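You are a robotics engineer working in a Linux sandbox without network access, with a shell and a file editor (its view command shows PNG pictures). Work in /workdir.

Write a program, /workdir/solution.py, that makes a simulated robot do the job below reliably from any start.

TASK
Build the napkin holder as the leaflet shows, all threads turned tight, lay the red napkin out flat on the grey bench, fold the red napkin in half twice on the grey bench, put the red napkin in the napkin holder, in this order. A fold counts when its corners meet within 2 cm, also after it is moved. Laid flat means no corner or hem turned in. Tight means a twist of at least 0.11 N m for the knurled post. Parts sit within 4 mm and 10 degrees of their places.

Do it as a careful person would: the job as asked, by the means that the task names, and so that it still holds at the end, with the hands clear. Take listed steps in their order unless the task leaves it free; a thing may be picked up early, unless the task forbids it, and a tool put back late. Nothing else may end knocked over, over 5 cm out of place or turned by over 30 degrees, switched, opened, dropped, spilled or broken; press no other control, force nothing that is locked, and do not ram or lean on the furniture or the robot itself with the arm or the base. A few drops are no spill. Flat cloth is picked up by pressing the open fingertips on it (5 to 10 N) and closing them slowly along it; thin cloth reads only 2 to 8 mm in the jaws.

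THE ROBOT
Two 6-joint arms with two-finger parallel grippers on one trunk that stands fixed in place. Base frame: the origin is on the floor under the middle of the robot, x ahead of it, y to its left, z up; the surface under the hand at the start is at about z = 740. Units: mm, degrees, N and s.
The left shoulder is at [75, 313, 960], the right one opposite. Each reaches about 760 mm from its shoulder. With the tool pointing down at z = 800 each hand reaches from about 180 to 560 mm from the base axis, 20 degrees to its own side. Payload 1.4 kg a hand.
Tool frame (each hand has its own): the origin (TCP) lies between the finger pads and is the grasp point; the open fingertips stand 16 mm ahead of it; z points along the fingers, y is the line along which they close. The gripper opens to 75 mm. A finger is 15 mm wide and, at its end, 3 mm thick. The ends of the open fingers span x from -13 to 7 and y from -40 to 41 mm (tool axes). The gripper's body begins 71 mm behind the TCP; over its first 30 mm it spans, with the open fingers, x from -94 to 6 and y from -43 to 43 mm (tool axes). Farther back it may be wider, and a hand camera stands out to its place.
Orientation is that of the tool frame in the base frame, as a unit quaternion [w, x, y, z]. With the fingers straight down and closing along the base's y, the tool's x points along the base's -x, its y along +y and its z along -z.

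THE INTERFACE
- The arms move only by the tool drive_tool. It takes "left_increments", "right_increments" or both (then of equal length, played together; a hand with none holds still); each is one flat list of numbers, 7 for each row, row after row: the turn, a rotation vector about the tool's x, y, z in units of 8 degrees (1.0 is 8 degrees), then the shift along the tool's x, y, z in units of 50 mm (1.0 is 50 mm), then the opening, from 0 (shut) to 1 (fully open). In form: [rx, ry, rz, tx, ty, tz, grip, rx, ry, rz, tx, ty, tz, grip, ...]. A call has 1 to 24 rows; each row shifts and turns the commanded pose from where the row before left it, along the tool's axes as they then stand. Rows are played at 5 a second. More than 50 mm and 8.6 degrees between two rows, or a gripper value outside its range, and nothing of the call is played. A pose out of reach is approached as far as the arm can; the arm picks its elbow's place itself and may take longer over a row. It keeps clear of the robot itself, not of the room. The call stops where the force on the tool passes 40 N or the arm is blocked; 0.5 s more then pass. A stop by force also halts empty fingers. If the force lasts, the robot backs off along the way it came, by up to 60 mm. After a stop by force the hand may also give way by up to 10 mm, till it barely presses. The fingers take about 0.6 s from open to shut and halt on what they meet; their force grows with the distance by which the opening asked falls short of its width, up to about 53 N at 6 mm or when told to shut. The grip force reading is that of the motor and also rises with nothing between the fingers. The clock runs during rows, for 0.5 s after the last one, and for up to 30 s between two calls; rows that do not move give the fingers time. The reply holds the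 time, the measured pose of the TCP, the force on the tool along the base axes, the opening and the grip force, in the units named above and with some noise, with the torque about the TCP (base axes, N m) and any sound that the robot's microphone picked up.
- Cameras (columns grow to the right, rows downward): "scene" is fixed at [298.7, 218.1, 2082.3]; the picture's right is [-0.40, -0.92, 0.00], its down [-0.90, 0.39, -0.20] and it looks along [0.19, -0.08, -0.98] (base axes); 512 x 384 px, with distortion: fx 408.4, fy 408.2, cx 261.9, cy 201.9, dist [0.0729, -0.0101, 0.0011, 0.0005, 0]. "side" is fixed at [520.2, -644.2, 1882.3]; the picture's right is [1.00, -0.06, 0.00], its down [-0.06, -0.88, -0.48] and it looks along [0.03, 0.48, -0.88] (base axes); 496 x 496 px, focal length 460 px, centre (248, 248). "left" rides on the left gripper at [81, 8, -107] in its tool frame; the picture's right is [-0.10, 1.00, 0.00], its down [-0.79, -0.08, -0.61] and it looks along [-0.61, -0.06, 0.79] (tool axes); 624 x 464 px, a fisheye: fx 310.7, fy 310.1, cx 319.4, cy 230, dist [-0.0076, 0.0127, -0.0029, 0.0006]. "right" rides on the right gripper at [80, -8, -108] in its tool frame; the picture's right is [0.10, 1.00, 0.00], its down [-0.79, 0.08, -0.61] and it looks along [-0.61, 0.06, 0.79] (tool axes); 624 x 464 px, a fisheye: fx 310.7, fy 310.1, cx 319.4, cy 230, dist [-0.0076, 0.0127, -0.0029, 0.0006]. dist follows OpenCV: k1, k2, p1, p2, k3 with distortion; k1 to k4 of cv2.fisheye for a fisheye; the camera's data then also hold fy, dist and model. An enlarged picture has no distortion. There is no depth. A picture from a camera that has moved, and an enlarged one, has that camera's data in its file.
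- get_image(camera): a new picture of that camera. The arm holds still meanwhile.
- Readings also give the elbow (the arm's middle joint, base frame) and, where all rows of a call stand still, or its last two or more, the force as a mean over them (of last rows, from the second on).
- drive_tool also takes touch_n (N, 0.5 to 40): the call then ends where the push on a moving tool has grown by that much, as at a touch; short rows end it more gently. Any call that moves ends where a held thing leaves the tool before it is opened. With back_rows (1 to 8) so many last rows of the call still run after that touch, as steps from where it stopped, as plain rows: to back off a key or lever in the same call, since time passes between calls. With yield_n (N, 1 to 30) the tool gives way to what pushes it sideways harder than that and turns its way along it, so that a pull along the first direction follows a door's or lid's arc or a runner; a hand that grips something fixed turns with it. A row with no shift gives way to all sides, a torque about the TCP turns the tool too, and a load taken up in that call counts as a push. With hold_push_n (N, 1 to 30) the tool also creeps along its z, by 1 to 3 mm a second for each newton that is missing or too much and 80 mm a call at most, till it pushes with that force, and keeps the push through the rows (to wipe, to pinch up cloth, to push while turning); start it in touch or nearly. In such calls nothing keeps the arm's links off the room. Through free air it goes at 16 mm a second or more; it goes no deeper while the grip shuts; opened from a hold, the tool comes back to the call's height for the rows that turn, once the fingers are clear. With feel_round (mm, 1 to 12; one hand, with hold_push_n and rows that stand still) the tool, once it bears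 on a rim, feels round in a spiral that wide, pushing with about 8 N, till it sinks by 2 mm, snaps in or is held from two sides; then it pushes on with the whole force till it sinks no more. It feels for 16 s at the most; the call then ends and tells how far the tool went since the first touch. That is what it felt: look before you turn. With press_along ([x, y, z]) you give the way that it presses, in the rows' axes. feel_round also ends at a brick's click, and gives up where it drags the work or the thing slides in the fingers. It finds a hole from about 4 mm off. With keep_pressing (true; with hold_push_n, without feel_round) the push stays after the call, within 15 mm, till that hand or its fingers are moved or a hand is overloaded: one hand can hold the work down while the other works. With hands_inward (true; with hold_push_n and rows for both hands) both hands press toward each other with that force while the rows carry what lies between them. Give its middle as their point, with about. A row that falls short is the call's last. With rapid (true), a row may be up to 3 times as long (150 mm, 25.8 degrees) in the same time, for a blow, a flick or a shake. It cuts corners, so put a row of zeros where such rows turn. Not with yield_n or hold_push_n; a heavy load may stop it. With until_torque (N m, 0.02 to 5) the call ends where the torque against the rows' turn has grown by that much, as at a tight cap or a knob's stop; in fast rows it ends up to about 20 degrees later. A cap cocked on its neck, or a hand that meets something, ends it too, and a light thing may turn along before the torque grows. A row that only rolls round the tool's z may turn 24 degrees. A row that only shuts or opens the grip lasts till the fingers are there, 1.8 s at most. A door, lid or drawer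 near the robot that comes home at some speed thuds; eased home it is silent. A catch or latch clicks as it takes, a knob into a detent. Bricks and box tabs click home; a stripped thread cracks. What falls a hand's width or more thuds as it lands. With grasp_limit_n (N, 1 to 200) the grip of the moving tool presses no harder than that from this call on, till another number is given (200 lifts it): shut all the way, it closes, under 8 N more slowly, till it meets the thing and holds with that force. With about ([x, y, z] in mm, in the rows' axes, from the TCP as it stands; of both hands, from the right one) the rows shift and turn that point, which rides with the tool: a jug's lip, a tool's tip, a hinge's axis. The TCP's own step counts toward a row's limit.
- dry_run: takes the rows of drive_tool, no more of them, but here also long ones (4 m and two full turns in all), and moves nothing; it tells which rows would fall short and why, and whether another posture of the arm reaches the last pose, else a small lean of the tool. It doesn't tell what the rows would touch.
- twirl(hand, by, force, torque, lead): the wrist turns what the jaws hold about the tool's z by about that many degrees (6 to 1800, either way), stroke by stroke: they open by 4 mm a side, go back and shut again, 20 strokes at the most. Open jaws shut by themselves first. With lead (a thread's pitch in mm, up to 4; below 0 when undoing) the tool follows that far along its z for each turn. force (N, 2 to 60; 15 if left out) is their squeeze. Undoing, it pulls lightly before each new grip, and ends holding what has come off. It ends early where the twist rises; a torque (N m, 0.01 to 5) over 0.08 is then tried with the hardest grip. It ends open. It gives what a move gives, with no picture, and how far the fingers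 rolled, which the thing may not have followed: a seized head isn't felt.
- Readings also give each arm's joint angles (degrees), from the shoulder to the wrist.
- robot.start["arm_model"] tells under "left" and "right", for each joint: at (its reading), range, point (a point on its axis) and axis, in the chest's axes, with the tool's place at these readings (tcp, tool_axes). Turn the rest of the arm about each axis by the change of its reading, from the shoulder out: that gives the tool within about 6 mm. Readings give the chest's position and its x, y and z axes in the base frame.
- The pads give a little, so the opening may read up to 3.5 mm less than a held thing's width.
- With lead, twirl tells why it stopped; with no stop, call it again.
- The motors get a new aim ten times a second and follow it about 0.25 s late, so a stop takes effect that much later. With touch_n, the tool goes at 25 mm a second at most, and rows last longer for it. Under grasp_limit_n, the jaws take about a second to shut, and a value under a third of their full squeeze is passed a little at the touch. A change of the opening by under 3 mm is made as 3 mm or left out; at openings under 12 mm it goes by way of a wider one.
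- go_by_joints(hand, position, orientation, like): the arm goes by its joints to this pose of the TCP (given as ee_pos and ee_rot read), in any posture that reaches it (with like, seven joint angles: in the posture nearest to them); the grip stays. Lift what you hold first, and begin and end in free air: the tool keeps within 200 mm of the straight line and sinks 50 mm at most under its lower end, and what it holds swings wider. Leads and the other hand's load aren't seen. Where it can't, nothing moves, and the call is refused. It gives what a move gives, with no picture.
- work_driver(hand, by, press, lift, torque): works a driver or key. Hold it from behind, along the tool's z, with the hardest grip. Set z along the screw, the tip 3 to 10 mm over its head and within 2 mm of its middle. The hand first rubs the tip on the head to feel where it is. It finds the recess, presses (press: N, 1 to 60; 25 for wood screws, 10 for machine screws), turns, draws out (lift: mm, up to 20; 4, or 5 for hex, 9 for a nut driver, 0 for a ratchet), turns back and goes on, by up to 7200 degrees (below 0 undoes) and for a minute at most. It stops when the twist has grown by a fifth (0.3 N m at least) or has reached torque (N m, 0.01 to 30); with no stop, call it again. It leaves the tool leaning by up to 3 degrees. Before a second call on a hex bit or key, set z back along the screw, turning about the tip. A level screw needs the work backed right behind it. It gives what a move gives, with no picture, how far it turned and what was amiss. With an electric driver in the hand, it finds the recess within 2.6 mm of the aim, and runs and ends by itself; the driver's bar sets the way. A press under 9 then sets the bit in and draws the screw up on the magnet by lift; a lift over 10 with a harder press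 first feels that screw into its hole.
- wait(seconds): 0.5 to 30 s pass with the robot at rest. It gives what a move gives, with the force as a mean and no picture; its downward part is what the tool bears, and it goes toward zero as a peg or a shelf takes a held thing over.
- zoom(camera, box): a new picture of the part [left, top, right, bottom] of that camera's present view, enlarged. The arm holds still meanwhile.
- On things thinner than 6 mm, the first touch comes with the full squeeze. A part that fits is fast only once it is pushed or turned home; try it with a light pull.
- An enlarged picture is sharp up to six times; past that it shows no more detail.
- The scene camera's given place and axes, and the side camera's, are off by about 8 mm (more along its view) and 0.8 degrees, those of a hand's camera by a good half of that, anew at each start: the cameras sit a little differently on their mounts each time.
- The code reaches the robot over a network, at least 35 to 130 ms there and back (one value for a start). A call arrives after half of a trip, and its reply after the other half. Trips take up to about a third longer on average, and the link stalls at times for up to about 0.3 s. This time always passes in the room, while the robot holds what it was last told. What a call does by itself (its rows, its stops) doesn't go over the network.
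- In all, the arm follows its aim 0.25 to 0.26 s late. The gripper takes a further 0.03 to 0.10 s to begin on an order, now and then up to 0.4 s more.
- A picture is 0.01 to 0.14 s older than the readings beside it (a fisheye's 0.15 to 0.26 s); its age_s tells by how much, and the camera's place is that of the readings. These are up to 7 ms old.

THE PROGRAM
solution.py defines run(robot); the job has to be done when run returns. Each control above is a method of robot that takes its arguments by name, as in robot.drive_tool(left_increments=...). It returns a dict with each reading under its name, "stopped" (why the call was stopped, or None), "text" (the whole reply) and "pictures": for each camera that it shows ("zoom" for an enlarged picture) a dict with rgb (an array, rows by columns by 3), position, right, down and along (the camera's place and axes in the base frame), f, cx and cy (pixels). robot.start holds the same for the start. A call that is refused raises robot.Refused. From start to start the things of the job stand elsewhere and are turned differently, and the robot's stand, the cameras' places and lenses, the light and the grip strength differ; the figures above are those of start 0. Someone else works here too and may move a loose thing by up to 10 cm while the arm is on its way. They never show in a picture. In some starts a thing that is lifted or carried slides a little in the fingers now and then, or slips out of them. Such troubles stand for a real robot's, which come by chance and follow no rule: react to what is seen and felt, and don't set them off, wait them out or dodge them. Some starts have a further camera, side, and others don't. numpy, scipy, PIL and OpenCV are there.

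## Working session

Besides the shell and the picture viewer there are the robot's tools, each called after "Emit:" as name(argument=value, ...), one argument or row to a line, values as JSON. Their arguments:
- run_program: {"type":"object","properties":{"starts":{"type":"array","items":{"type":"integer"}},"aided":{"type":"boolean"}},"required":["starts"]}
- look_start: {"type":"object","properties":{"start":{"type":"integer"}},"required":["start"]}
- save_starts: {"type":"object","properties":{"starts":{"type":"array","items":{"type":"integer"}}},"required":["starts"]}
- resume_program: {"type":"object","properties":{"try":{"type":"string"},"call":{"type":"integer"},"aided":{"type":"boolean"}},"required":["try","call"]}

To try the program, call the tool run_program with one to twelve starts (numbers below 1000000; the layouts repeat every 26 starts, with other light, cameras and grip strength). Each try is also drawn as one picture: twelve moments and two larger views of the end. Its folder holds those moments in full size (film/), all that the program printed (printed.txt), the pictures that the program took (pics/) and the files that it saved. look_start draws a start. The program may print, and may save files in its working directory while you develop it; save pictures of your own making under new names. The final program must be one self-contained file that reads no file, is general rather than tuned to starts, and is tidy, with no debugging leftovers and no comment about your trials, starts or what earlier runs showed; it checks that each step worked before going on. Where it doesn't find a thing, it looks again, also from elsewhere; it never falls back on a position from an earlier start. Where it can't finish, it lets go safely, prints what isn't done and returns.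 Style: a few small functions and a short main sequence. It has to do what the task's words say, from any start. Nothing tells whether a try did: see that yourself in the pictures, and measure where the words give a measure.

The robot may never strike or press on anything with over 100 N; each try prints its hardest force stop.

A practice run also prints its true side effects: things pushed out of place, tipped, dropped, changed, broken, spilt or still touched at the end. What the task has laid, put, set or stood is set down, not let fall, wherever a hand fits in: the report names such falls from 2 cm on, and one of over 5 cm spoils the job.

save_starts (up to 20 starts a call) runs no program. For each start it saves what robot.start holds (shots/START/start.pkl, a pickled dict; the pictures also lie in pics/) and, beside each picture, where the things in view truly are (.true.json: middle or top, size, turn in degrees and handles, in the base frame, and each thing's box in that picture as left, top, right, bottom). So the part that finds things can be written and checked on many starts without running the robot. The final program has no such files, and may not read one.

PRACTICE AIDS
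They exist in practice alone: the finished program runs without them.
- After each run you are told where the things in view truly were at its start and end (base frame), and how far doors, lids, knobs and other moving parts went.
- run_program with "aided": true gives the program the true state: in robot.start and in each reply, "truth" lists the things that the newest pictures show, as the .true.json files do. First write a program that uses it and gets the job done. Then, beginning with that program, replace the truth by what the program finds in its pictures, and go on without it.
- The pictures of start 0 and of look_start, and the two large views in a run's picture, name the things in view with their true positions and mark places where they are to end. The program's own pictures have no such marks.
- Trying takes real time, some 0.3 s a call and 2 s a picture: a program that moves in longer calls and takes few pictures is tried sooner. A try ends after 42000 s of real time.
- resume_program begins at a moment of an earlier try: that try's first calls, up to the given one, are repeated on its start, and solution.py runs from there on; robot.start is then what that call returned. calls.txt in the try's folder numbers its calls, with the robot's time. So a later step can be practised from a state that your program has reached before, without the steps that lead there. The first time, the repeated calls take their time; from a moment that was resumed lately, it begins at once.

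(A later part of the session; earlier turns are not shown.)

```bash
cd /workdir; cat dev/devtail.py dev/util.py dev/layouts.py dev/short.py dev/m.sh dev/t.sh; python3 dev/short.py 038_start7 all | tail -12
```

```text
import pickle as _pk, time as _tm
np.set_printoptions(precision=1, suppress=True, linewidth=170)
class _Log:
    """dev wrapper: records every call"""
    def __init__(s, robot):
        s._r = robot; s.start = robot.start; s.Refused = robot.Refused; s.n = 0; s.last = robot.start; s.truth = robot.start.get('truth', [])
        s.f = open('calls.pkl', 'wb'); _pk.dump(('start', {}, robot.start), s.f); s.t0 = _tm.time()
    def __getattr__(s, name):
        def call(**k):
            r = getattr(s._r, name)(**k); s.n += 1; s.last = r
            if 'truth' in r: s.truth = r['truth']
            _pk.dump((name, k, r), s.f); s.f.flush()
            if r.get('stopped'): print('   [%d stopped] %s' % (s.n, r['stopped'][:150]))
            for key in r:
                if 'sound' in key or 'heard' in key: print('   [%d %s] %s' % (s.n, key, r[key]))
            return r
        return call
def things(rig, name):
    return [t for t in rig.robot.truth if t['name'] == name]
class _P(_pk.Pickler):
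    def persistent_id(s, o):
        if isinstance(o, _Log): return 'robot'
        if isinstance(o, type) and globals().get(o.__name__) is o: return 'G:' + o.__name__
    def reducer_override(s, o):
        if globals().get(type(o).__name__) is type(o) and not isinstance(o, _Log):
            d = dict(o.__dict__)
            if isinstance(o, View): d['tones'] = {}
            return (object.__new__, (type(o),), d)
        return NotImplemented
def checkpoint(room, name, extra=None):
    n = room.rig.robot.n
    with open(f'ck_{n}.pkl', 'wb') as f: _P(f).dump((room, extra, n))
    print(f'[checkpoint {name}: call {n}]')
def restore(robot, run, n):
    class U(_pk.Unpickler):
        def persistent_load(s, i): return robot if i == 'robot' else globals()[i[2:]]
    room, extra, robot.n = U(open(f'/workdir/runs/{run}/ck_{n}.pkl', 'rb')).load()
    return room, extra
def keep(view, name):
    cv2.imwrite(name + '.png', view.rgb[..., ::-1])
    d = {k: v for k, v in view.__dict__.items() if k not in ('tones', 'hand')}; d['hand'] = view.hand.name if view.hand else None
    _pk.dump(d, open(name + '.pk', 'wb'))
import os as _os
def start_no(): return int(_os.getcwd().split('start')[-1].split('_')[0])
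def surveyed(robot):
    """dev: survey with cache per start number"""
    path = f'/workdir/cache/{start_no()}.pkl'
    room = Room(robot); rig = room.rig
    if _os.path.exists(path):
        d = _pk.load(open(path, 'rb'))
        room.bench, room.holder, room.board, rig.scene_pose = d['room']
        for h in rig.hands: h.offsets, h.base, h.mount = d[h.name]
        for h in rig.hands: h.follow(h.arc(rest_pose(h)) + [rest_pose(h)])
    else:
        survey(room)
        _pk.dump({'room': (room.bench, room.holder, room.board, rig.scene_pose), **{h.name: (h.offsets, h.base, h.mount) for h in rig.hands}}, open(path, 'wb'))
    robot.get_image(camera='scene')
    t = [t for t in robot.truth if t['name'] == 'napkin holder' and 'centre' in t]
    b = [t for t in robot.truth if t['name'] == 'rail board']
    room.off = np.zeros(3)
    if t: room.off[:2] = (at(room.holder) - t[0]['centre'])[:2] if not b else ((at(room.holder) - t[0]['centre'] + at(room.board) - b[0]['centre']) / 2)[:2]
    return room
def true_corners(room):
    room.rig.robot.get_image(camera='scene')
    n = things(room.rig, 'red napkin')[0]
    return np.array(n['own_corners']) + room.off, n['lies_open']
def see(room, name=None, low=(180, -330), high=(760, 400)):
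    rig = room.rig; v = rig.overview()
    if not hasattr(room, 'grey'):
        P = Plan(v, 740, (0, -900), (1000, 600), 10.0); room.grey = np.median(P.logs[P.seen & within(P.points, room.bench, BENCH_SIZE / 2)], 0)
    z = rig.zoom(v, box((low[0], high[0]), (low[1], high[1]), (740,)))
    z.truth = [t for t in rig.robot.truth if t['name'] == 'red napkin']; z.grey = room.grey; z.off = room.off
    if name: keep(z, name)
    return Cloth(room, z)
def clock(room, what):
    print(f'{what}: sim {room.rig.reply["time"]:.0f} real {_tm.time() - room.rig.robot.t0:.0f} call {room.rig.robot.n}')
import traceback as _tb, builtins as _bi
_logf = open('log.txt', 'w')
def print(*a, **k):
    _bi.print(*a, file=_logf, flush=True)
def say(*a):
    print(*a); _bi.print(*a)
def guard(f):
    def run(robot):
        try: f(_Log(robot))
        except Exception as e:
            print(_tb.format_exc()); say('EXC', repr(e)[:150], [f'{x.name}:{x.lineno}' for x in _tb.extract_tb(e.__traceback__)[-4:]])
    return run
def lane(room):
    h = carry(room.holder, HOLDER[0].points)[:, 1].max(); b = carry(room.board, BOARD[0].points)[:, 1].min()
    return carry(room.bench, (-BENCH_SIZE[0] / 2, 0, 0))[0], (h + b) / 2
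_tn = [0]
def trace(sights, name):
    sights = sights if isinstance(sights, list) else [sights]
    for v in {id(s.view): s.view for s in sights}.values():
        im = v.rgb.copy()
        for s in sights:
            if s.view is not v: continue
            for u in v.pixels(s.contour(4.0)[0]): cv2.circle(im, tuple(int(a * 16) for a in u), 14, (255, 0, 255), -1, cv2.LINE_AA, 4)
            if len(s.rays):
                for u, o in zip(v.pixels(s.rays), np.abs(s.misses()) < 2.5 * s.noise): cv2.circle(im, tuple(int(a * 16) for a in u), 14, (0, 255, 0) if o else (255, 0, 0), -1, cv2.LINE_AA, 4)
        cv2.putText(im, f'{_tn[0]} {name}', (4, v.size[1] - 8), 0, 0.7, (255, 255, 0), 2)
        cv2.imwrite(f't{_tn[0]:03d}.jpg', im[..., ::-1]); print(f'   t{_tn[0]} {name}'); _tn[0] += 1
def truth_of(room, part):
    name = {'post': 'knurled post', 'rail': 'wire rail'}.get(part.kind.name, part.kind.name)
    c = [t for t in things(room.rig, name) if 'centre' in t]
    if not c: return 'no truth'
    t = min(c, key=lambda t: norm(t['centre'] + room.off - part.middle))
    return f"err {part.middle - t['centre'] - room.off} tilt {np.degrees(np.arccos(part.pose[2, 2])):.0f}/{t['tilt']}"
import json,pickle,sys
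sys.path.insert(0,'/workdir/dev')
from lib import *
from PIL import Image
from mont import mont
np.set_printoptions(precision=2,suppress=True,linewidth=170)
def loadpic(path):
    d=json.load(open(path.replace('.png','.json'))); d['rgb']=np.array(Image.open(path).convert('RGB')); return View(d)
def calls(run):
    f=open(f'/workdir/runs/{run}/calls.pkl','rb'); out=[]
    while True:
        try: out.append(pickle.load(f))
        except EOFError: return out
def save(p,rgb): Image.fromarray(rgb).save(p)
def shot(i): return pickle.load(open(f'/workdir/shots/{i}/start.pkl','rb'))
def truth(i): return json.load(open(f'/workdir/shots/{i}/pics/000_scene.true.json'))['things']
def readpose(r,h):
    w,x,y,z=r[h+'_ee_rot']; return pose(r[h+'_ee_pos'],Rotation.from_quat([x,y,z,w]).as_matrix())
def draw(sights,scale=1,crop=False):
    v=sights[0].view; im=cv2.resize(v.rgb,None,fx=scale,fy=scale,interpolation=cv2.INTER_CUBIC); U=[]
    for s in sights:
        p=s.contour(4.0)[0]; U.append(v.pixels(p))
        for u in v.pixels(p): cv2.circle(im,tuple(int(a*16) for a in (u+.5)*scale-.5),12,(255,0,255),-1,cv2.LINE_AA,4)
        if hasattr(s,'rays'):
            ok=np.abs(s.misses())<2.5*s.noise
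            for u,o in zip(v.pixels(s.rays),ok): cv2.circle(im,tuple(int(a*16) for a in (u+.5)*scale-.5),12,(0,255,0) if o else (255,0,0),-1,cv2.LINE_AA,4)
    if crop and len(np.concatenate(U)):
        U=np.concatenate(U)*scale; a=np.maximum(U.min(0)-25,0).astype(int); b=(U.max(0)+25).astype(int); im=im[a[1]:b[1],a[0]:b[0]]
    return im
def handviews(run):
    """(hand, view, last reading) for each hand picture"""
    out=[];last=None
    for n,a,r in calls(run):
        if 'left_ee_pos' in r: last=r
        if n=='get_image' and a['camera'] in('left','right'): out.append((a['camera'],View(r['pictures'][a['camera']]),last))
    return out
def sildist(solids,T,rays):
    d=[(rays@s.placed(T).outline()[2].T).max(1) for s in solids if s.look]
    return np.min(d,0)
def refine_shape(P,sigma,groups,iters=3):
    """groups: list of (unknowns,[(sight,shapefn)]); joint GN with Schur complement"""
    P0=P.copy();P=P.copy()
    for it in range(iters):
        A=np.diag(1/sigma**2);b=(P-P0)/sigma**2;keep=[];allr=[]
        for us,ss in groups:
            def f(P): return np.concatenate([sildist(fn(P),s.relation(),s.rays)*s.view.focal[0]/s.noise for s,fn in ss])
            r=f(P);allr.append(r);w=1/(1+(r/2)**2)**2
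            Jp=np.array([(f(P+0.02*e)-r)/0.02 for e in np.eye(len(P))]);Ju=[]
            for u in us:
                for k in range(6):
                    u.step[k]+=.005;Ju.append((f(P)-r)/.005);u.step[k]-=.005
            Ju=np.array(Ju);st=np.concatenate([u.step for u in us])
            C=np.linalg.inv((Ju*w)@Ju.T+np.eye(len(st)));B=(Jp*w)@Ju.T;g=(Ju*w)@r+st
            A+=(Jp*w)@Jp.T-B@C@B.T;b+=(Jp*w)@r-B@C@g;keep.append((us,C,B,g))
        dP=-np.linalg.solve(A,b);P+=dP
        for us,C,B,g in keep:
            for u,d in zip(us,(-C@(g+B.T@dP)).reshape(-1,6)): u.step+=d
        print('med',np.median(np.abs(np.concatenate(allr))),P)
    return P
def kept(run,name):
    v=object.__new__(View); v.__dict__=pickle.load(open(f'/workdir/runs/{run}/{name}.pk','rb')); v.tones={}; return v
def loadck(run,n):
    import lib
    class U(pickle.Unpickler):
        def persistent_load(s,i): return None if i=='robot' else getattr(lib,i[2:])
    return U(open(f'/workdir/runs/{run}/ck_{n}.pkl','rb')).load()[:2]
def drawcloth(c,extra=(),scale=1.0,pad=40):
    im=c.plan.rgb.copy(); P=lambda p: tuple(int(round(v)) for v in c.plan.cells(p)[::-1])
    for p in c.outline[::3]: im[P(p)[::-1]]=(255,255,0)
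    for t in c.tips():
        p,d,a=t[:3]; cv2.line(im,P(p),P(p+20*d),(0,0,255),1); cv2.putText(im,'%d'%a,P(p-18*d),0,.4,(0,0,0),1)
    for i,p in enumerate(extra): cv2.circle(im,P(p),4,(0,255,0),1); cv2.putText(im,str(i),P(p),0,.45,(0,255,255),1)
    u=c.plan.cells(c.outline); a=np.maximum(u.min(0)-pad,0).astype(int); b=(u.max(0)+pad).astype(int)
    return cv2.resize(im[a[0]:b[0],a[1]:b[1]],None,fx=scale,fy=scale,interpolation=cv2.INTER_CUBIC)
from util import *
def layout(i):
    T={}
    for cam in ('scene','side'):
        for t in json.load(open(f'/workdir/shots/{i}/pics/000_{cam}.true.json'))['things']:
            T.setdefault(t['name'],[]); 
            if not any(np.allclose(u.get('centre',u.get('top')),t.get('centre',t.get('top')),atol=1) and u.keys()==t.keys() for u in T[t['name']]): T[t['name']].append(t)
    return T
if __name__=='__main__':
    T=layout(2)
    for k,v in T.items():
        for t in v: print({a:b for a,b in t.items() if a!='box'})
class FakeRobot:
    def __init__(s,i): s.start=shot(i)
def true_room(i):
    T=layout(i); room=Room(FakeRobot(i)); g=lambda n,k='centre': [t for t in T[n] if k in t][0]
    b=g('grey bench','top'); room.bench=flat_pose(*b['top'][:2],b['yaw']+90)
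    h=g('napkin holder'); room.holder=flat_pose(*h['centre'][:2],h['yaw']); b=g('rail board'); room.board=flat_pose(*b['centre'][:2],b['yaw'])
    room.T=T
    return room
def free_floor(room,points):
    """distance of bench points from holder, board and bench edges / far zone"""
    p=np.c_[points[...,:2].reshape(-1,2),np.full(points[...,0].size,745.)]
    d=[Block(room.holder,(HOLDER_HALF,HOLDER_HALF,99)).distance(p),Block(room.board,(*BOARD_HALF,99)).distance(p)]
    x=carry(inv(room.bench),p)[:,0]+395
    return np.min(d+[x,490-x],0).reshape(points.shape[:-1])
from util import *
for i,(n,a,r) in enumerate(calls(sys.argv[1])):
    if n=='drive_tool' and (len(sys.argv)>2 or r['stopped'] or 'reach' in r['text']): print(i,{k[0]:len(v)//7 for k,v in a.items() if 'incr' in k}, r['left_ee_pos'], r['right_ee_pos'], r['stopped'], [l[:200] for l in r['text'].split('\n') if 'reach' in l or 'short' in l])
#!/bin/bash
# m.sh RUN cols size names... : montage with equal tile height; name@ = plan view of cloth
python3 - "$@" <<'PY'
import sys,os; sys.path.insert(0,'/workdir/dev')
from vc import *
run,cols,size=sys.argv[1],int(sys.argv[2]),int(sys.argv[3]); ims=[];lab=[]
for n in sys.argv[4:]:
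    if '_start' in n: run=n; continue
    if not os.path.exists(f'/workdir/runs/{run}/{n.rstrip("@")}.png'): continue
    if n.endswith('@'):
        c=cl(run,n[:-1]); im=drawcloth(c,c.tc,1,30); n+=' %.2f'%c.open
    else: im=np.array(Image.open(f'/workdir/runs/{run}/{n}.png').convert('RGB'))
    k=size/max(im.shape[:2]); ims.append(cv2.resize(im,None,fx=k,fy=k,interpolation=cv2.INTER_AREA)); lab.append(run.split('start')[1]+' '+n)
mont(ims or [np.zeros((9,9,3),np.uint8)],'/workdir/a.png',cols,1,lab or [''])
PY
#!/bin/bash
# t.sh RUN cols size first last | RUN:n ... : montage of trace pictures
python3 - "$@" <<'PY'
import sys,os; sys.path.insert(0,'/workdir/dev')
from util import *
import glob
cols,size=int(sys.argv[1]),int(sys.argv[2]); ims=[];lab=[]
for a in sys.argv[3:]:
    if '_start' in a: run=a; continue
    lo,_,hi=a.partition('-')
    for n in range(int(lo),int(hi or lo)+1):
        p=f'/workdir/runs/{run}/t{n:03d}.jpg'
        if not os.path.exists(p): continue
        im=np.array(Image.open(p).convert('RGB')); k=size/max(im.shape[:2]); ims.append(cv2.resize(im,None,fx=k,fy=k,interpolation=cv2.INTER_AREA)); lab.append(run.split('start')[1])
mont(ims,'/workdir/a.png',cols,1,lab)
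PY
10 {'r': 14} [289.4, 341.1, 957.7] [352.1, -281.9, 992.0] None []
12 {'r': 2} [289.4, 341.1, 957.7] [352.4, -281.9, 993.0] None []
14 {'r': 2} [289.4, 341.1, 957.7] [352.7, -281.8, 993.5] None []
16 {'r': 24} [289.3, 341.1, 957.7] [277.6, -291.5, 909.3] None []
17 {'r': 9} [289.3, 341.1, 957.7] [289.2, -267.6, 898.8] None []
19 {'r': 22} [289.2, 341.1, 957.6] [267.2, -370.9, 976.5] None []
21 {'r': 7} [289.2, 341.0, 957.6] [363.0, -253.2, 924.6] None []
23 {'r': 7} [289.2, 341.1, 957.7] [226.9, -202.2, 971.4] None []
25 {'r': 24} [289.1, 341.1, 957.7] [235.4, -311.9, 939.3] None []
26 {'r': 7} [289.1, 341.1, 957.7] [235.7, -314.5, 940.0] None ["right hand out of reach, approached as far as the arm can: row 1 (row 1: the arm would meet the robot's body; short by 5.0 mm and 5.0 degrees)"]
27 {'r': 7} [289.1, 341.1, 957.7] [235.6, -314.5, 940.0] None ["right hand out of reach, approached as far as the arm can: row 1 (row 1: the arm would meet the robot's body; short by 8.0 mm and 7.0 degrees)"]
28 {'r': 7} [289.1, 341.1, 957.7] [235.6, -314.5, 940.0] None ["right hand out of reach, approached as far as the arm can: row 1 (row 1: the arm would meet the robot's body; short by 8.0 mm and 7.0 degrees)"]
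```

```bash
cd /workdir; cat > dev/s7.py <<'E'
from util import *
c=calls('038_start7')
for i in (23,25,26):
    r=c[i][2]; print(r['right_joint angles'], r['right_elbow']); print(readpose(r,'right'))
r=c[26][2]; T=readpose(r,'right')
b=place_balls(T,hand_balls(75.)); 
for k,t in enumerate(TRUNK): d=t.distance(b[:,:3])-b[:,3]; print(k,d.min(),b[d.argmin()])
q=inverse(-1,T); print(q); print([at(f) for f in arm_frames(-1,q)])
print(b[-9:])
print(c[0][2]['arm_model']['right'] )
E
python3 dev/s7.py; ls runs | tail -5; cat runs/038_start7/log.txt | tail -5
```

```text
[52.6, -15.2, 0.0, 122.8, 68.0, 121.4, 21.3] [30.0, -338.9, 1215.2]
[[  -0.8    -0.39    0.45  226.9 ]
 [  -0.54    0.8    -0.26 -202.2 ]
 [  -0.26   -0.45   -0.85  971.4 ]
 [   0.      0.      0.      1.  ]]
[-44.8, -24.0, 0.0, 141.9, 69.1, 62.7, 89.9] [-2.0, -239.0, 1201.0]
[[   0.66    0.71    0.25  235.4 ]
 [   0.59   -0.7     0.4  -311.9 ]
 [   0.46   -0.12   -0.88  939.3 ]
 [   0.      0.      0.      1.  ]]
[-46.3, -24.3, 0.0, 142.2, 69.2, 62.0, 91.1] [-0.9, -236.0, 1201.1]
[[   0.69    0.67    0.26  235.7 ]
 [   0.55   -0.73    0.4  -314.5 ]
 [   0.46   -0.13   -0.88  940.  ]
 [   0.      0.      0.      1.  ]]
0 104.25331258840143 [ 198.51 -419.15  949.26   12.5 ]
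1 298.0440176490096 [ 188.19 -299.89  984.87   11.  ]
[-46.21 -24.41 142.28  69.13  62.06  91.22]
[array([  73.84, -314.44,  960.  ]), array([  -1.65, -235.7 , 1200.41]), array([ 167.65, -412.28, 1138.92]), array([ 235.7, -314.5,  940. ])]
[[ 174.94 -385.15 1020.49   34.  ]
 [ 167.03 -397.21 1046.79   34.  ]
 [ 157.8  -411.28 1077.48   46.  ]
 [ 145.93 -429.37 1116.94   50.  ]
 [ 210.97 -357.19 1049.84   10.  ]
 [ 224.8  -346.1  1059.09   10.  ]
 [ 238.63 -335.   1068.34   10.  ]
 [ 252.46 -323.9  1077.59   10.  ]
 [ 266.82 -312.   1085.08   28.  ]]
{'at': [31.16, 15.85, 0.0, 91.19, 72.73, 89.6, 30.96], 'range': [[-148.0, 173.0], [-88.0, 118.0], [0.0, 0.0], [2.0, 175.0], [-88.0, 88.0], [2.0, 178.0], [-118.0, 118.0]], 'point': [[60.0, -300.0, -40.9], [77.1, -289.6, 0.0], [77.1, -289.6, 0.0], [138.8, -252.3, 254.0], [354.3, -122.0, 239.5], [388.4, -101.4, 165.7], [354.6, -121.6, 130.2]], 'axis': [[0.0, 0.0, 1.0], [-0.5175, 0.8557, 0.0], [0.0, 0.0, 0.0], [-0.5175, 0.8557, 0.0], [-0.5175, 0.8557, 0.0], [-0.8557, -0.5175, -0.004], [-0.0002, 0.0081, -1.0]], 'slides': [False, False, False, False, False, False, False], 'tcp': [310.5, -120.7, -0.7], 'tool_axes': [[-1.0, -0.0035, 0.0001], [-0.0035, 1.0, 0.0081], [-0.0002, 0.0081, -1.0]]}
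036_start2
037_start2
038_start2
038_start7
038_start9
  File "solution.py", line 735, in travel
    raise Failed(f"the {hand.name} hand is blocked")
<run_path>.Failed: the right hand is blocked

EXC Failed('the right hand is blocked') ['run:1595', 'surveyed:1478', 'survey:954', 'travel:735']
```

```bash
cd /workdir; cat > dev/s8.py <<'E'
from util import *
import glob,os
Q=[];B=[]
for f in sorted(glob.glob('runs/*/calls.pkl')):
    run=f.split('/')[1]
    try: c=calls(run)
    except Exception as e: continue
    for n,a,r in c:
        for h in('left','right'):
            if h+'_joint angles' in r:
                q=np.array(r[h+'_joint angles'])[[0,1,3,4,5,6]]
                l=[l for l in r['text'].split('\n') if h+' hand out of reach' in l and 'meet' in l]
                if l and n=='drive_tool': B.append((run,h,q,r[h+'_ee_pos'],l[0][-90:]))
                else: Q.append(np.r_[q,h=='left'])
Q=np.unique(np.round(np.array(Q)),axis=0)
print(Q[np.argsort(Q[:,1])[:14]]); print(Q[np.argsort(-Q[:,2])[:10]])
for b in B[:30]: print(*b)
E
python3 dev/s8.py; du -sh runs; df -h . | tail -1
```

```text
[[  -4.  -56.  140.   68.   87.  -95.    1.]
 [   1.  -53.  160.   33.  112. -112.    1.]
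 [ -72.  -45.  153.   54.   48.   99.    0.]
 [  35.  -45.  155.   47.  130. -108.    0.]
 [  42.  -44.  119.   67.  118.  -59.    1.]
 [  39.  -43.  120.   64.  116.  -62.    1.]
 [  40.  -43.  118.   66.  118.  -61.    1.]
 [  39.  -43.  120.   64.  117.  -62.    1.]
 [ -83.  -41.  137.   59.   78. -113.    0.]
 [  33.  -40.  125.   16.  123.  -39.    1.]
 [  21.  -40.  159.   18.  105. -104.    0.]
 [  66.  -40.  129.   33.  123.   66.    0.]
 [  33.  -39.  125.   16.  123.  -39.    1.]
 [ -15.  -39.  156.   37.   82.   59.    1.]]
[[  32.   -9.  172.  -14.  107.  -64.    1.]
 [  28.   12.  170.  -35.  106.  -68.    1.]
 [  58.    6.  168.  -71.  119. -111.    0.]
 [  26.    1.  166.  -20.  104.  -70.    1.]
 [  32.  -28.  165.   12.  107.  -65.    1.]
 [   1.  -53.  160.   33.  112. -112.    1.]
 [  46.  -16.  160.  -42.  108.    5.    0.]
 [  21.  -40.  159.   18.  105. -104.    0.]
 [ -20.  -30.  159.   17.   98.   56.    1.]
 [  28.  -36.  158.   32.  103. -110.    0.]]
007_start0 right [ 78.1  42.9  44.2  61.6 121.7 -54.9] [282.9, 186.5, 1044.5] rm can: row 10 (row 10: the arm would meet the other arm; short by 7.0 mm and 2.0 degrees)
008_start0 right [ 78.1  43.3  43.3  62.1 121.6 -54.7] [283.1, 186.9, 1045.0] rm can: row 10 (row 10: the arm would meet the other arm; short by 7.0 mm and 2.0 degrees)
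023_start2 left [ 45.5 -29.9 120.9  15.  135.1 -33.7] [360.8, 186.5, 1161.5] arm can: row 1 (row 1: the arm would meet the other arm; short by 13.0 mm and 0.0 degrees)
023_start2 right [ 64.3  10.2  81.7  26.7 151.7 -14.8] [378.1, 11.8, 1166.1] arm can: row 1 (row 1: the arm would meet the other arm; short by 23.0 mm and 0.0 degrees)
024_start2 left [ 32.   -6.1  94.4  34.  119.8 -50.4] [450.2, 188.1, 1158.7]  arm can: row 4 (row 4: the arm would meet the other arm; short by 8.0 mm and 3.0 degrees)
033_start2 left [ 43.6   3.7 144.1   2.4 121.1  36.8] [322.8, 137.1, 831.1] an: row 13 (row 13: the arm would meet the robot's body; short by 15.0 mm and 2.0 degrees)
034_start2 right [ 63.5  43.9  80.4  41.1 113.6  62.2] [302.0, 116.3, 822.5] m can: row 22 (row 22: the arm would meet the other arm; short by 15.0 mm and 1.0 degrees)
034_start2 left [23.9 57.8 55.7 66.2 90.4 21.2] [467.8, 103.4, 817.6] arm can: row 1 (row 1: the arm would meet the other arm; short by 29.0 mm and 0.0 degrees)
034_start2 right [ 64.2  45.9  80.6  38.  113.8  62.9] [300.3, 125.5, 807.7]  can: row 1 (row 1: the arm would meet the robot's body; short by 11.0 mm and 0.0 degrees)
034_start2 right [ 64.2  45.9  80.6  38.  113.8  62.9] [300.3, 125.5, 807.8]  can: row 1 (row 1: the arm would meet the robot's body; short by 15.0 mm and 0.0 degrees)
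034_start2 right [ 64.2  45.9  80.6  38.  113.8  62.9] [300.3, 125.5, 807.8]  can: row 1 (row 1: the arm would meet the robot's body; short by 32.0 mm and 0.0 degrees)
034_start2 right [ 64.2  45.9  80.6  38.  113.8  62.9] [300.3, 125.5, 807.8]  can: row 1 (row 1: the arm would meet the robot's body; short by 32.0 mm and 0.0 degrees)
034_start2 right [ 64.2  45.9  80.6  38.  113.8  62.9] [300.2, 125.5, 807.7] m can: row 1 (row 1: the arm would meet the robot's body; short by 6.0 mm and 0.0 degrees)
037_start2 right [53.5 58.5 49.3 78.7 85.9 56.3] [286.3, 87.2, 847.1] arm can: row 2 (row 2: the arm would meet the other arm; short by 13.0 mm and 0.0 degrees)
038_start7 right [-46.3 -24.3 142.2  69.2  62.   91.1] [235.7, -314.5, 940.0] m can: row 1 (row 1: the arm would meet the robot's body; short by 5.0 mm and 5.0 degrees)
038_start7 right [-46.3 -24.3 142.2  69.2  62.   91.1] [235.6, -314.5, 940.0] m can: row 1 (row 1: the arm would meet the robot's body; short by 8.0 mm and 7.0 degrees)
038_start7 right [-46.3 -24.3 142.2  69.2  62.   91.1] [235.6, -314.5, 940.0] m can: row 1 (row 1: the arm would meet the robot's body; short by 8.0 mm and 7.0 degrees)
1.5G	runs
/dev/vda        252G  3.0G   79G   4% /
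```

```bash
cd /workdir; python3 - <<'E'
import sys; sys.path.insert(0,'dev')
from util import *
for i in (0,2,7,9): s=shot(i); print(i, s['pictures']['scene']['position'], s['chest position'])
mont([shot(7)['pictures']['scene']['rgb'],shot(7)['pictures']['side']['rgb']],'a.png',2,1,['scene','side'])
E
```

```text
0 [ 298.7  218.1 2082.3] [0.0, -0.1, 959.9]
2 [ 712.4   12.1 2112. ] [0.1, -0.1, 959.9]
7 [ 253.9 -205.9 2041.1] [-0.2, -0.1, 960.0]
9 [  62.4  -58.2 2027.2] [-0.0, -0.1, 959.9]
```

View /workdir/a.png

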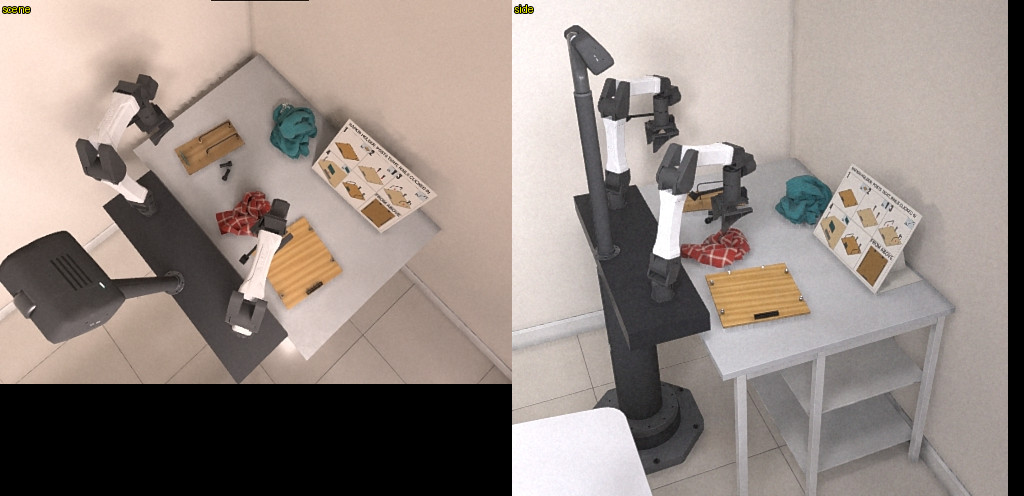

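```bash
cd /workdir; python3 - <<'E'
import re
s=open('src/d_survey.py').read()
s=s.replace("self.low, self.cell = np.asarray(low, float), cell","self.low, self.cell = np.array(low[:2], float), cell")
open('src/d_survey.py','w').write(s)
E
cat > tests/dry3.py <<'E'
@guard
def run(robot):
    if start_no() == 7:
        rig = Rig(robot); R = rig.right
        q0 = np.array([-52, -26, 143, 69, 60, 95.])
        R.follow(R.arc(forward(-1, [-40, -20, 138, 69, 65, 85])))
        def t(q):
            s = dry(rig, {R: forward(-1, q)}, 75); return 'B' if 'body' in s else 'S' if 'meet' in s else 'r' if 'short' in s else '.'
        for j in range(6):
            say(j, ''.join(t(q0 + d * np.eye(6)[j]) for d in range(-30, 31, 5)))
        return
    room = surveyed(robot); rig = room.rig
    park(room, *rig.hands); find_clutter(room); list_parts(room)
    say('clutter', [(b.centre[:2].round().tolist(), b.half.round().tolist()) for b in room.heap + room.clutter])
    for part in room.parts[2:]: say(part.kind.name, measure(room, part, rig.overview(), 3, 4), truth_of(room, part))
    for part in room.parts[:2]:
        search(room, part); say(truth_of(room, part))
    checkpoint(room, 'found'); clock(room, 'found')
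E
python3 build.py tests/common.py tests/dry3.py
```

```text
(no output)
```

Emit:
run_program(
  starts=[7,2,9],
  aided=true,
)

```text
start 7: the program ran to its end; ended at 12 s after 79 calls; force stops 0; side effects: none; picture: runs/039_start7/film.png
truly, at the start (base frame, mm): napkin holder middle [378.0, -262.0, 752.0], turned -8.0 degrees; name plate middle [306.0, 424.0, 769.0], turned -99.0 degrees; wire rail middle [492.0, 428.0, 778.0], turned -99.0 degrees; knurled post middle [431.0, 280.0, 751.0], turned 63.0 degrees; wire rail middle [480.0, 359.0, 778.0], turned -99.0 degrees; knurled post middle [402.0, 241.0, 751.0], turned -81.0 degrees; red napkin middle [360.0, 31.0, 759.0], its own corners [[412.0, 88.0, 740.0], [462.0, -13.0, 747.0], [355.0, -49.0, 741.0], [248.0, 133.0, 741.0]], 26% lying open; grey bench top [548.0, 30.0, 740.0], turned -90.0 degrees; napkin holder top [378.0, -262.0, 752.0], turned -8.0 degrees; rail board middle [432.0, 402.0, 755.0], turned -99.0 degrees
truly, at the end (base frame, mm): napkin holder middle [378.0, -262.0, 752.0], turned -8.0 degrees; name plate middle [306.0, 424.0, 769.0], turned -99.0 degrees; wire rail middle [492.0, 428.0, 778.0], turned -99.0 degrees; knurled post middle [431.0, 280.0, 751.0], turned 63.0 degrees; wire rail middle [480.0, 359.0, 778.0], turned -99.0 degrees; knurled post middle [402.0, 241.0, 751.0], turned -81.0 degrees; red napkin middle [360.0, 31.0, 759.0], its own corners [[412.0, 88.0, 740.0], [462.0, -13.0, 747.0], [355.0, -49.0, 741.0], [248.0, 133.0, 741.0]], 26% lying open; grey bench top [548.0, 30.0, 740.0], turned -90.0 degrees; napkin holder top [378.0, -262.0, 752.0], turned -8.0 degrees; rail board middle [432.0, 402.0, 755.0], turned -99.0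 degrees
0 BBBBBB...BBBB
1 BBBBB....BBBB
2 .......BBBBBB
3 .......BBBBBB
4 .......BBBBBB
5 .......BB...r

start 2: the program ran to its end; ended at 63 s after 75 calls; force stops 0; side effects: none; picture: runs/039_start2/film.png
truly, at the start (base frame, mm): napkin holder middle [501.0, -301.0, 752.0], turned -152.0 degrees; name plate middle [334.0, 392.0, 769.0], turned -69.0 degrees; wire rail middle [491.0, 491.0, 778.0], turned -69.0 degrees; knurled post middle [388.0, 492.0, 757.0], turned -115.0 degrees; wire rail middle [517.0, 426.0, 778.0], turned -69.0 degrees; knurled post middle [673.0, 387.0, 751.0], turned 4.0 degrees; red napkin middle [492.0, 147.0, 760.0], its own corners [[519.0, 202.0, 741.0], [597.0, 111.0, 741.0], [521.0, 47.0, 741.0], [347.0, 227.0, 741.0]], 24% lying open; grey bench top [648.0, 80.0, 740.0], turned -90.0 degrees; napkin holder top [501.0, -301.0, 752.0], turned -152.0 degrees; rail board middle [453.0, 439.0, 755.0], turned -69.0 degrees
truly, at the end (base frame, mm): napkin holder middle [501.0, -301.0, 752.0], turned -152.0 degrees; name plate middle [334.0, 392.0, 769.0], turned -69.0 degrees; wire rail middle [491.0, 491.0, 778.0], turned -69.0 degrees; knurled post middle [388.0, 492.0, 757.0], turned -115.0 degrees; wire rail middle [517.0, 426.0, 778.0], turned -69.0 degrees; knurled post middle [673.0, 387.0, 751.0], turned 4.0 degrees; red napkin middle [492.0, 147.0, 760.0], its own corners [[519.0, 202.0, 741.0], [597.0, 111.0, 741.0], [521.0, 47.0, 741.0], [347.0, 227.0, 741.0]], 24% lying open; grey bench top [648.0, 80.0, 740.0], turned -90.0 degrees; napkin holder top [501.0, -301.0, 752.0], turned -152.0 degrees; leaflet middle [884.0, -216.0, 873.0], turned -79.0 degrees; rail board middle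 [453.0, 439.0, 755.0], turned -69.0 degrees; teal t-shirt middle [882.0, 250.0, 781.0], its own corners (two of the hem, then the upper outer ends) [[838.0, 114.0, 742.0], [863.0, 250.0, 741.0], [959.0, 164.0, 743.0], [803.0, 180.0, 741.0]], the middle of its top edge [891.0, 389.0, 749.0], 13% lying open
clutter [([462.0, 152.0], [52.0, 102.0, 30.0]), ([871.0, 251.0], [103.0, 84.0, 60.0]), ([940.0, -276.0], [31.0, 52.0, 250.0]), ([850.0, -214.0], [75.0, 198.0, 250.0])]
rail True err [ 1.1  3.2 -0.4] tilt 2/0
rail True err [ 1.1  3.9 -0.3] tilt 1/0
name plate True err [-4.8  0.2 -0.5] tilt 0/0
err [-1.8  1.7  1.1] tilt 81/83
EXC Failed('a post is nowhere to be seen') ['run:1508', 'run:1609', 'search:1164']

start 9: the program ran to its end; ended at 14 s after 24 calls; force stops 0; side effects: none; picture: runs/039_start9/film.png
truly, at the start (base frame, mm): napkin holder middle [418.0, -387.0, 752.0], turned 17.0 degrees; name plate middle [310.0, 366.0, 769.0], turned -106.0 degrees; wire rail middle [496.0, 350.0, 778.0], turned -106.0 degrees; knurled post middle [395.0, 349.0, 760.0], turned 24.0 degrees; wire rail middle [477.0, 283.0, 778.0], turned -106.0 degrees; knurled post middle [515.0, 385.0, 758.0], turned 97.0 degrees; red napkin middle [368.0, 50.0, 757.0], its own corners [[406.0, 94.0, 740.0], [479.0, 15.0, 749.0], [350.0, -19.0, 741.0], [227.0, 154.0, 742.0]], 30% lying open; grey bench top [548.0, -20.0, 740.0], turned -90.0 degrees; napkin holder top [418.0, -387.0, 752.0], turned 17.0 degrees; rail board middle [433.0, 331.0, 755.0], turned -106.0 degrees
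truly, at the end (base frame, mm): napkin holder middle [418.0, -387.0, 752.0], turned 17.0 degrees; name plate middle [310.0, 366.0, 769.0], turned -106.0 degrees; wire rail middle [496.0, 350.0, 778.0], turned -106.0 degrees; knurled post middle [395.0, 349.0, 760.0], turned 24.0 degrees; wire rail middle [477.0, 283.0, 778.0], turned -106.0 degrees; knurled post middle [515.0, 385.0, 758.0], turned 97.0 degrees; red napkin middle [368.0, 50.0, 757.0], its own corners [[406.0, 94.0, 740.0], [479.0, 15.0, 749.0], [350.0, -19.0, 741.0], [227.0, 154.0, 742.0]], 30% lying open; grey bench top [548.0, -20.0, 740.0], turned -90.0 degrees; napkin holder top [418.0, -387.0, 752.0], turned 17.0 degrees; rail board middle [433.0, 331.0, 755.0], turned -106.0 degrees
clutter [([356.0, 34.0], [69.0, 106.0, 30.0]), ([794.0, 133.0], [107.0, 84.0, 60.0]), ([888.0, -256.0], [53.0, 15.0, 250.0]), ([854.0, -433.0], [15.0, 41.0, 250.0]), ([719.0, -462.0], [72.0, 145.0, 250.0])]
rail False err [4.1 3.  0.5] tilt 0/0
rail False err [4.5 3.3 0.5] tilt 0/0
name plate False err [1.2 5.5 0. ] tilt 0/0
err [ 3.8 -6.7 -5.1] tilt 87/101
err [ 3.2  1.4 -6.8] tilt 83/83
```

```bash
cd /workdir; sed -i 's|^TRUNK = .*|TRUNK = [Block(shift(0, 0, 822), (148, 420, 22)), Block(shift(0, 0, 1000), (0, 0, 600), 45)]\nTRUNK += [Block(shift(60, y, 900), (0, 0, 80), 68) for y in (-300, 300)]|' src/c_plan.py; cat runs/039_start2/log.txt | head -40; cat runs/039_start9/log.txt; dev/t.sh 4 380 039_start2 0-5 039_start9 0-5
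```

```text
clutter [([462.0, 152.0], [52.0, 102.0, 30.0]), ([871.0, 251.0], [103.0, 84.0, 60.0]), ([940.0, -276.0], [31.0, 52.0, 250.0]), ([850.0, -214.0], [75.0, 198.0, 250.0])]
   t0 rail 0.99
rail True err [ 1.1  3.2 -0.4] tilt 2/0
   t1 rail 0.99
rail True err [ 1.1  3.9 -0.3] tilt 1/0
   t2 name plate 0.84
name plate True err [-4.8  0.2 -0.5] tilt 0/0
   spot post 0.79 [666.5 399.6 753. ]
   t3 post 0.84
err [-1.8  1.7  1.1] tilt 81/83
   spot post 0.66 [363.5 519.5 770.1]
   t4 post 0.45
   spot post 0.14 [581.  186.5 770.1]
   spot post 0.63 [329.  408.5 753. ]
   t5 post 0.30
   spot post 0.66 [363.5 518.3 770.1]
   t6 post 0.47
   spot post 0.11 [ 957.7 -301.   770.1]
   spot post 0.46 [969.5 275.7 770.1]
   spot post 0.64 [329.  408.1 753. ]
   t7 post 0.20
   spot post 0.74 [258.5  74.1 753. ]
   t8 post 0.00
   spot post 0.64 [712.9 -26.5 753. ]
   t9 post 0.00
   spot post 0.62 [681.5 410.  769.9]
   t10 post 0.04
   spot post 0.71 [323.  409.9 753. ]
   t11 post 0.06
   spot post 0.68 [ 312.5 -253.1  753. ]
   t12 post 0.00
   spot post 0.72 [625.9 343.9 753. ]
   t13 post 0.11
   spot post 0.74 [525.5 598.9 753. ]
   t14 post 0.00
Traceback (most recent call last):
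  File "solution.py", line 1508, in run
    try: f(_Log(robot))
         ~^^^^^^^^^^^^^
  File "solution.py", line 1609, in run
clutter [([356.0, 34.0], [69.0, 106.0, 30.0]), ([794.0, 133.0], [107.0, 84.0, 60.0]), ([888.0, -256.0], [53.0, 15.0, 250.0]), ([854.0, -433.0], [15.0, 41.0, 250.0]), ([719.0, -462.0], [72.0, 145.0, 250.0])]
   t0 rail 0.00
rail False err [4.1 3.  0.5] tilt 0/0
   t1 rail 0.45
rail False err [4.5 3.3 0.5] tilt 0/0
   t2 name plate 0.00
name plate False err [1.2 5.5 0. ] tilt 0/0
   spot post 0.77 [527.  377.1 753. ]
   t3 post 0.80
err [ 3.8 -6.7 -5.1] tilt 87/101
   spot post 0.7 [407.  348.7 753. ]
   t4 post 0.88
err [ 3.2  1.4 -6.8] tilt 83/83
[checkpoint found: call 24]
found: sim 14 real 14 call 24
```

View /workdir/a.png

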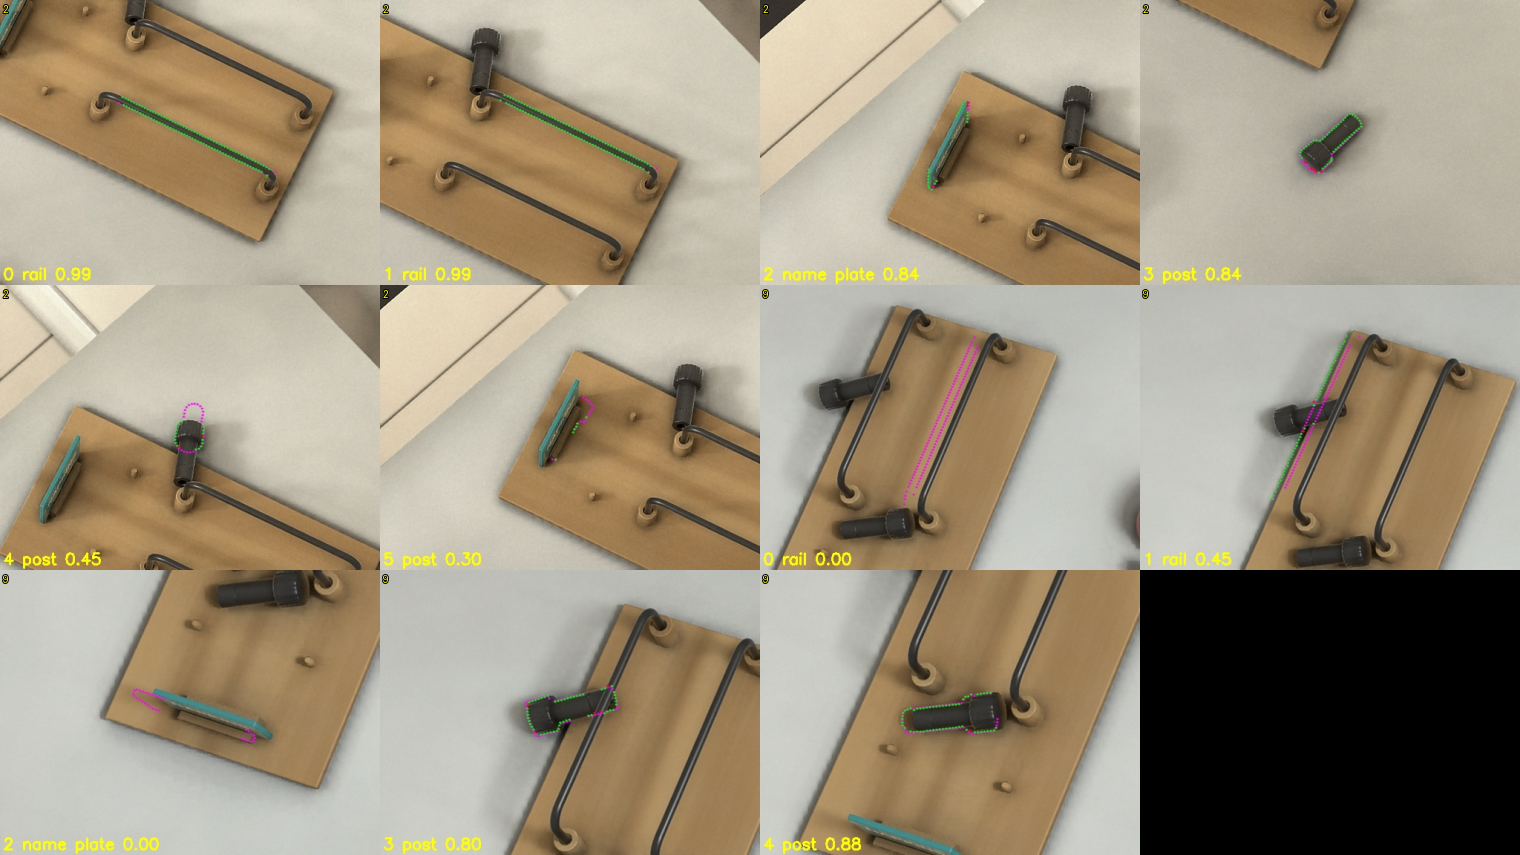

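```bash
cd /workdir; ls -la cache; cat > dev/s9.py <<'E'
from util import *
room,_=loadck('039_start9',24)
print(room.board, room.holder, room.off)
s=View(shot(9)['pictures']['scene']); print(untwist(inv(s.pose)@room.rig.scene_pose))
c=calls('039_start9'); ims=[]
for n,a,r in c:
    if n=='zoom':
        v=View(r['pictures']['zoom']); v.pose=room.rig.scene_pose
        S=[Sight(v,[v.pose],[room.board],BOARD),Sight(v,[v.pose],[room.holder],HOLDER)]
        ims.append(draw(S))
    if n=='get_image' and not ims:
        v=View(r['pictures']['scene']); v.pose=room.rig.scene_pose
        S=[Sight(v,[v.pose],[room.board],BOARD),Sight(v,[v.pose],[room.holder],HOLDER)]
        full=draw(S,2)
mont([full,ims[3]],'a.png',2,1,['',''])
E
python3 dev/s9.py
```

```text
total 24
drwxr-xr-x  2 agent agent 4096 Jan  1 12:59 .
drwxr-xr-x 10 agent agent 4096 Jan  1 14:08 ..
-rw-r--r--  1 agent agent 1375 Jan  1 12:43 0.pkl
-rw-r--r--  1 agent agent 1375 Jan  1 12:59 13.pkl
-rw-r--r--  1 agent agent 1375 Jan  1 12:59 2.pkl
-rw-r--r--  1 agent agent 1375 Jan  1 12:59 9.pkl
[[ -0.28   0.96   0.   443.62]
 [ -0.96  -0.28   0.   334.32]
 [  0.     0.     1.   740.  ]
 [  0.     0.     0.     1.  ]] [[   0.96   -0.29    0.    426.32]
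 [   0.29    0.96    0.   -393.72]
 [   0.      0.      1.    740.  ]
 [   0.      0.      0.      1.  ]] [ 9.47 -1.7   0.  ]
[ 0.2   2.06 -4.77 -0.32  0.01 -0.01]
```

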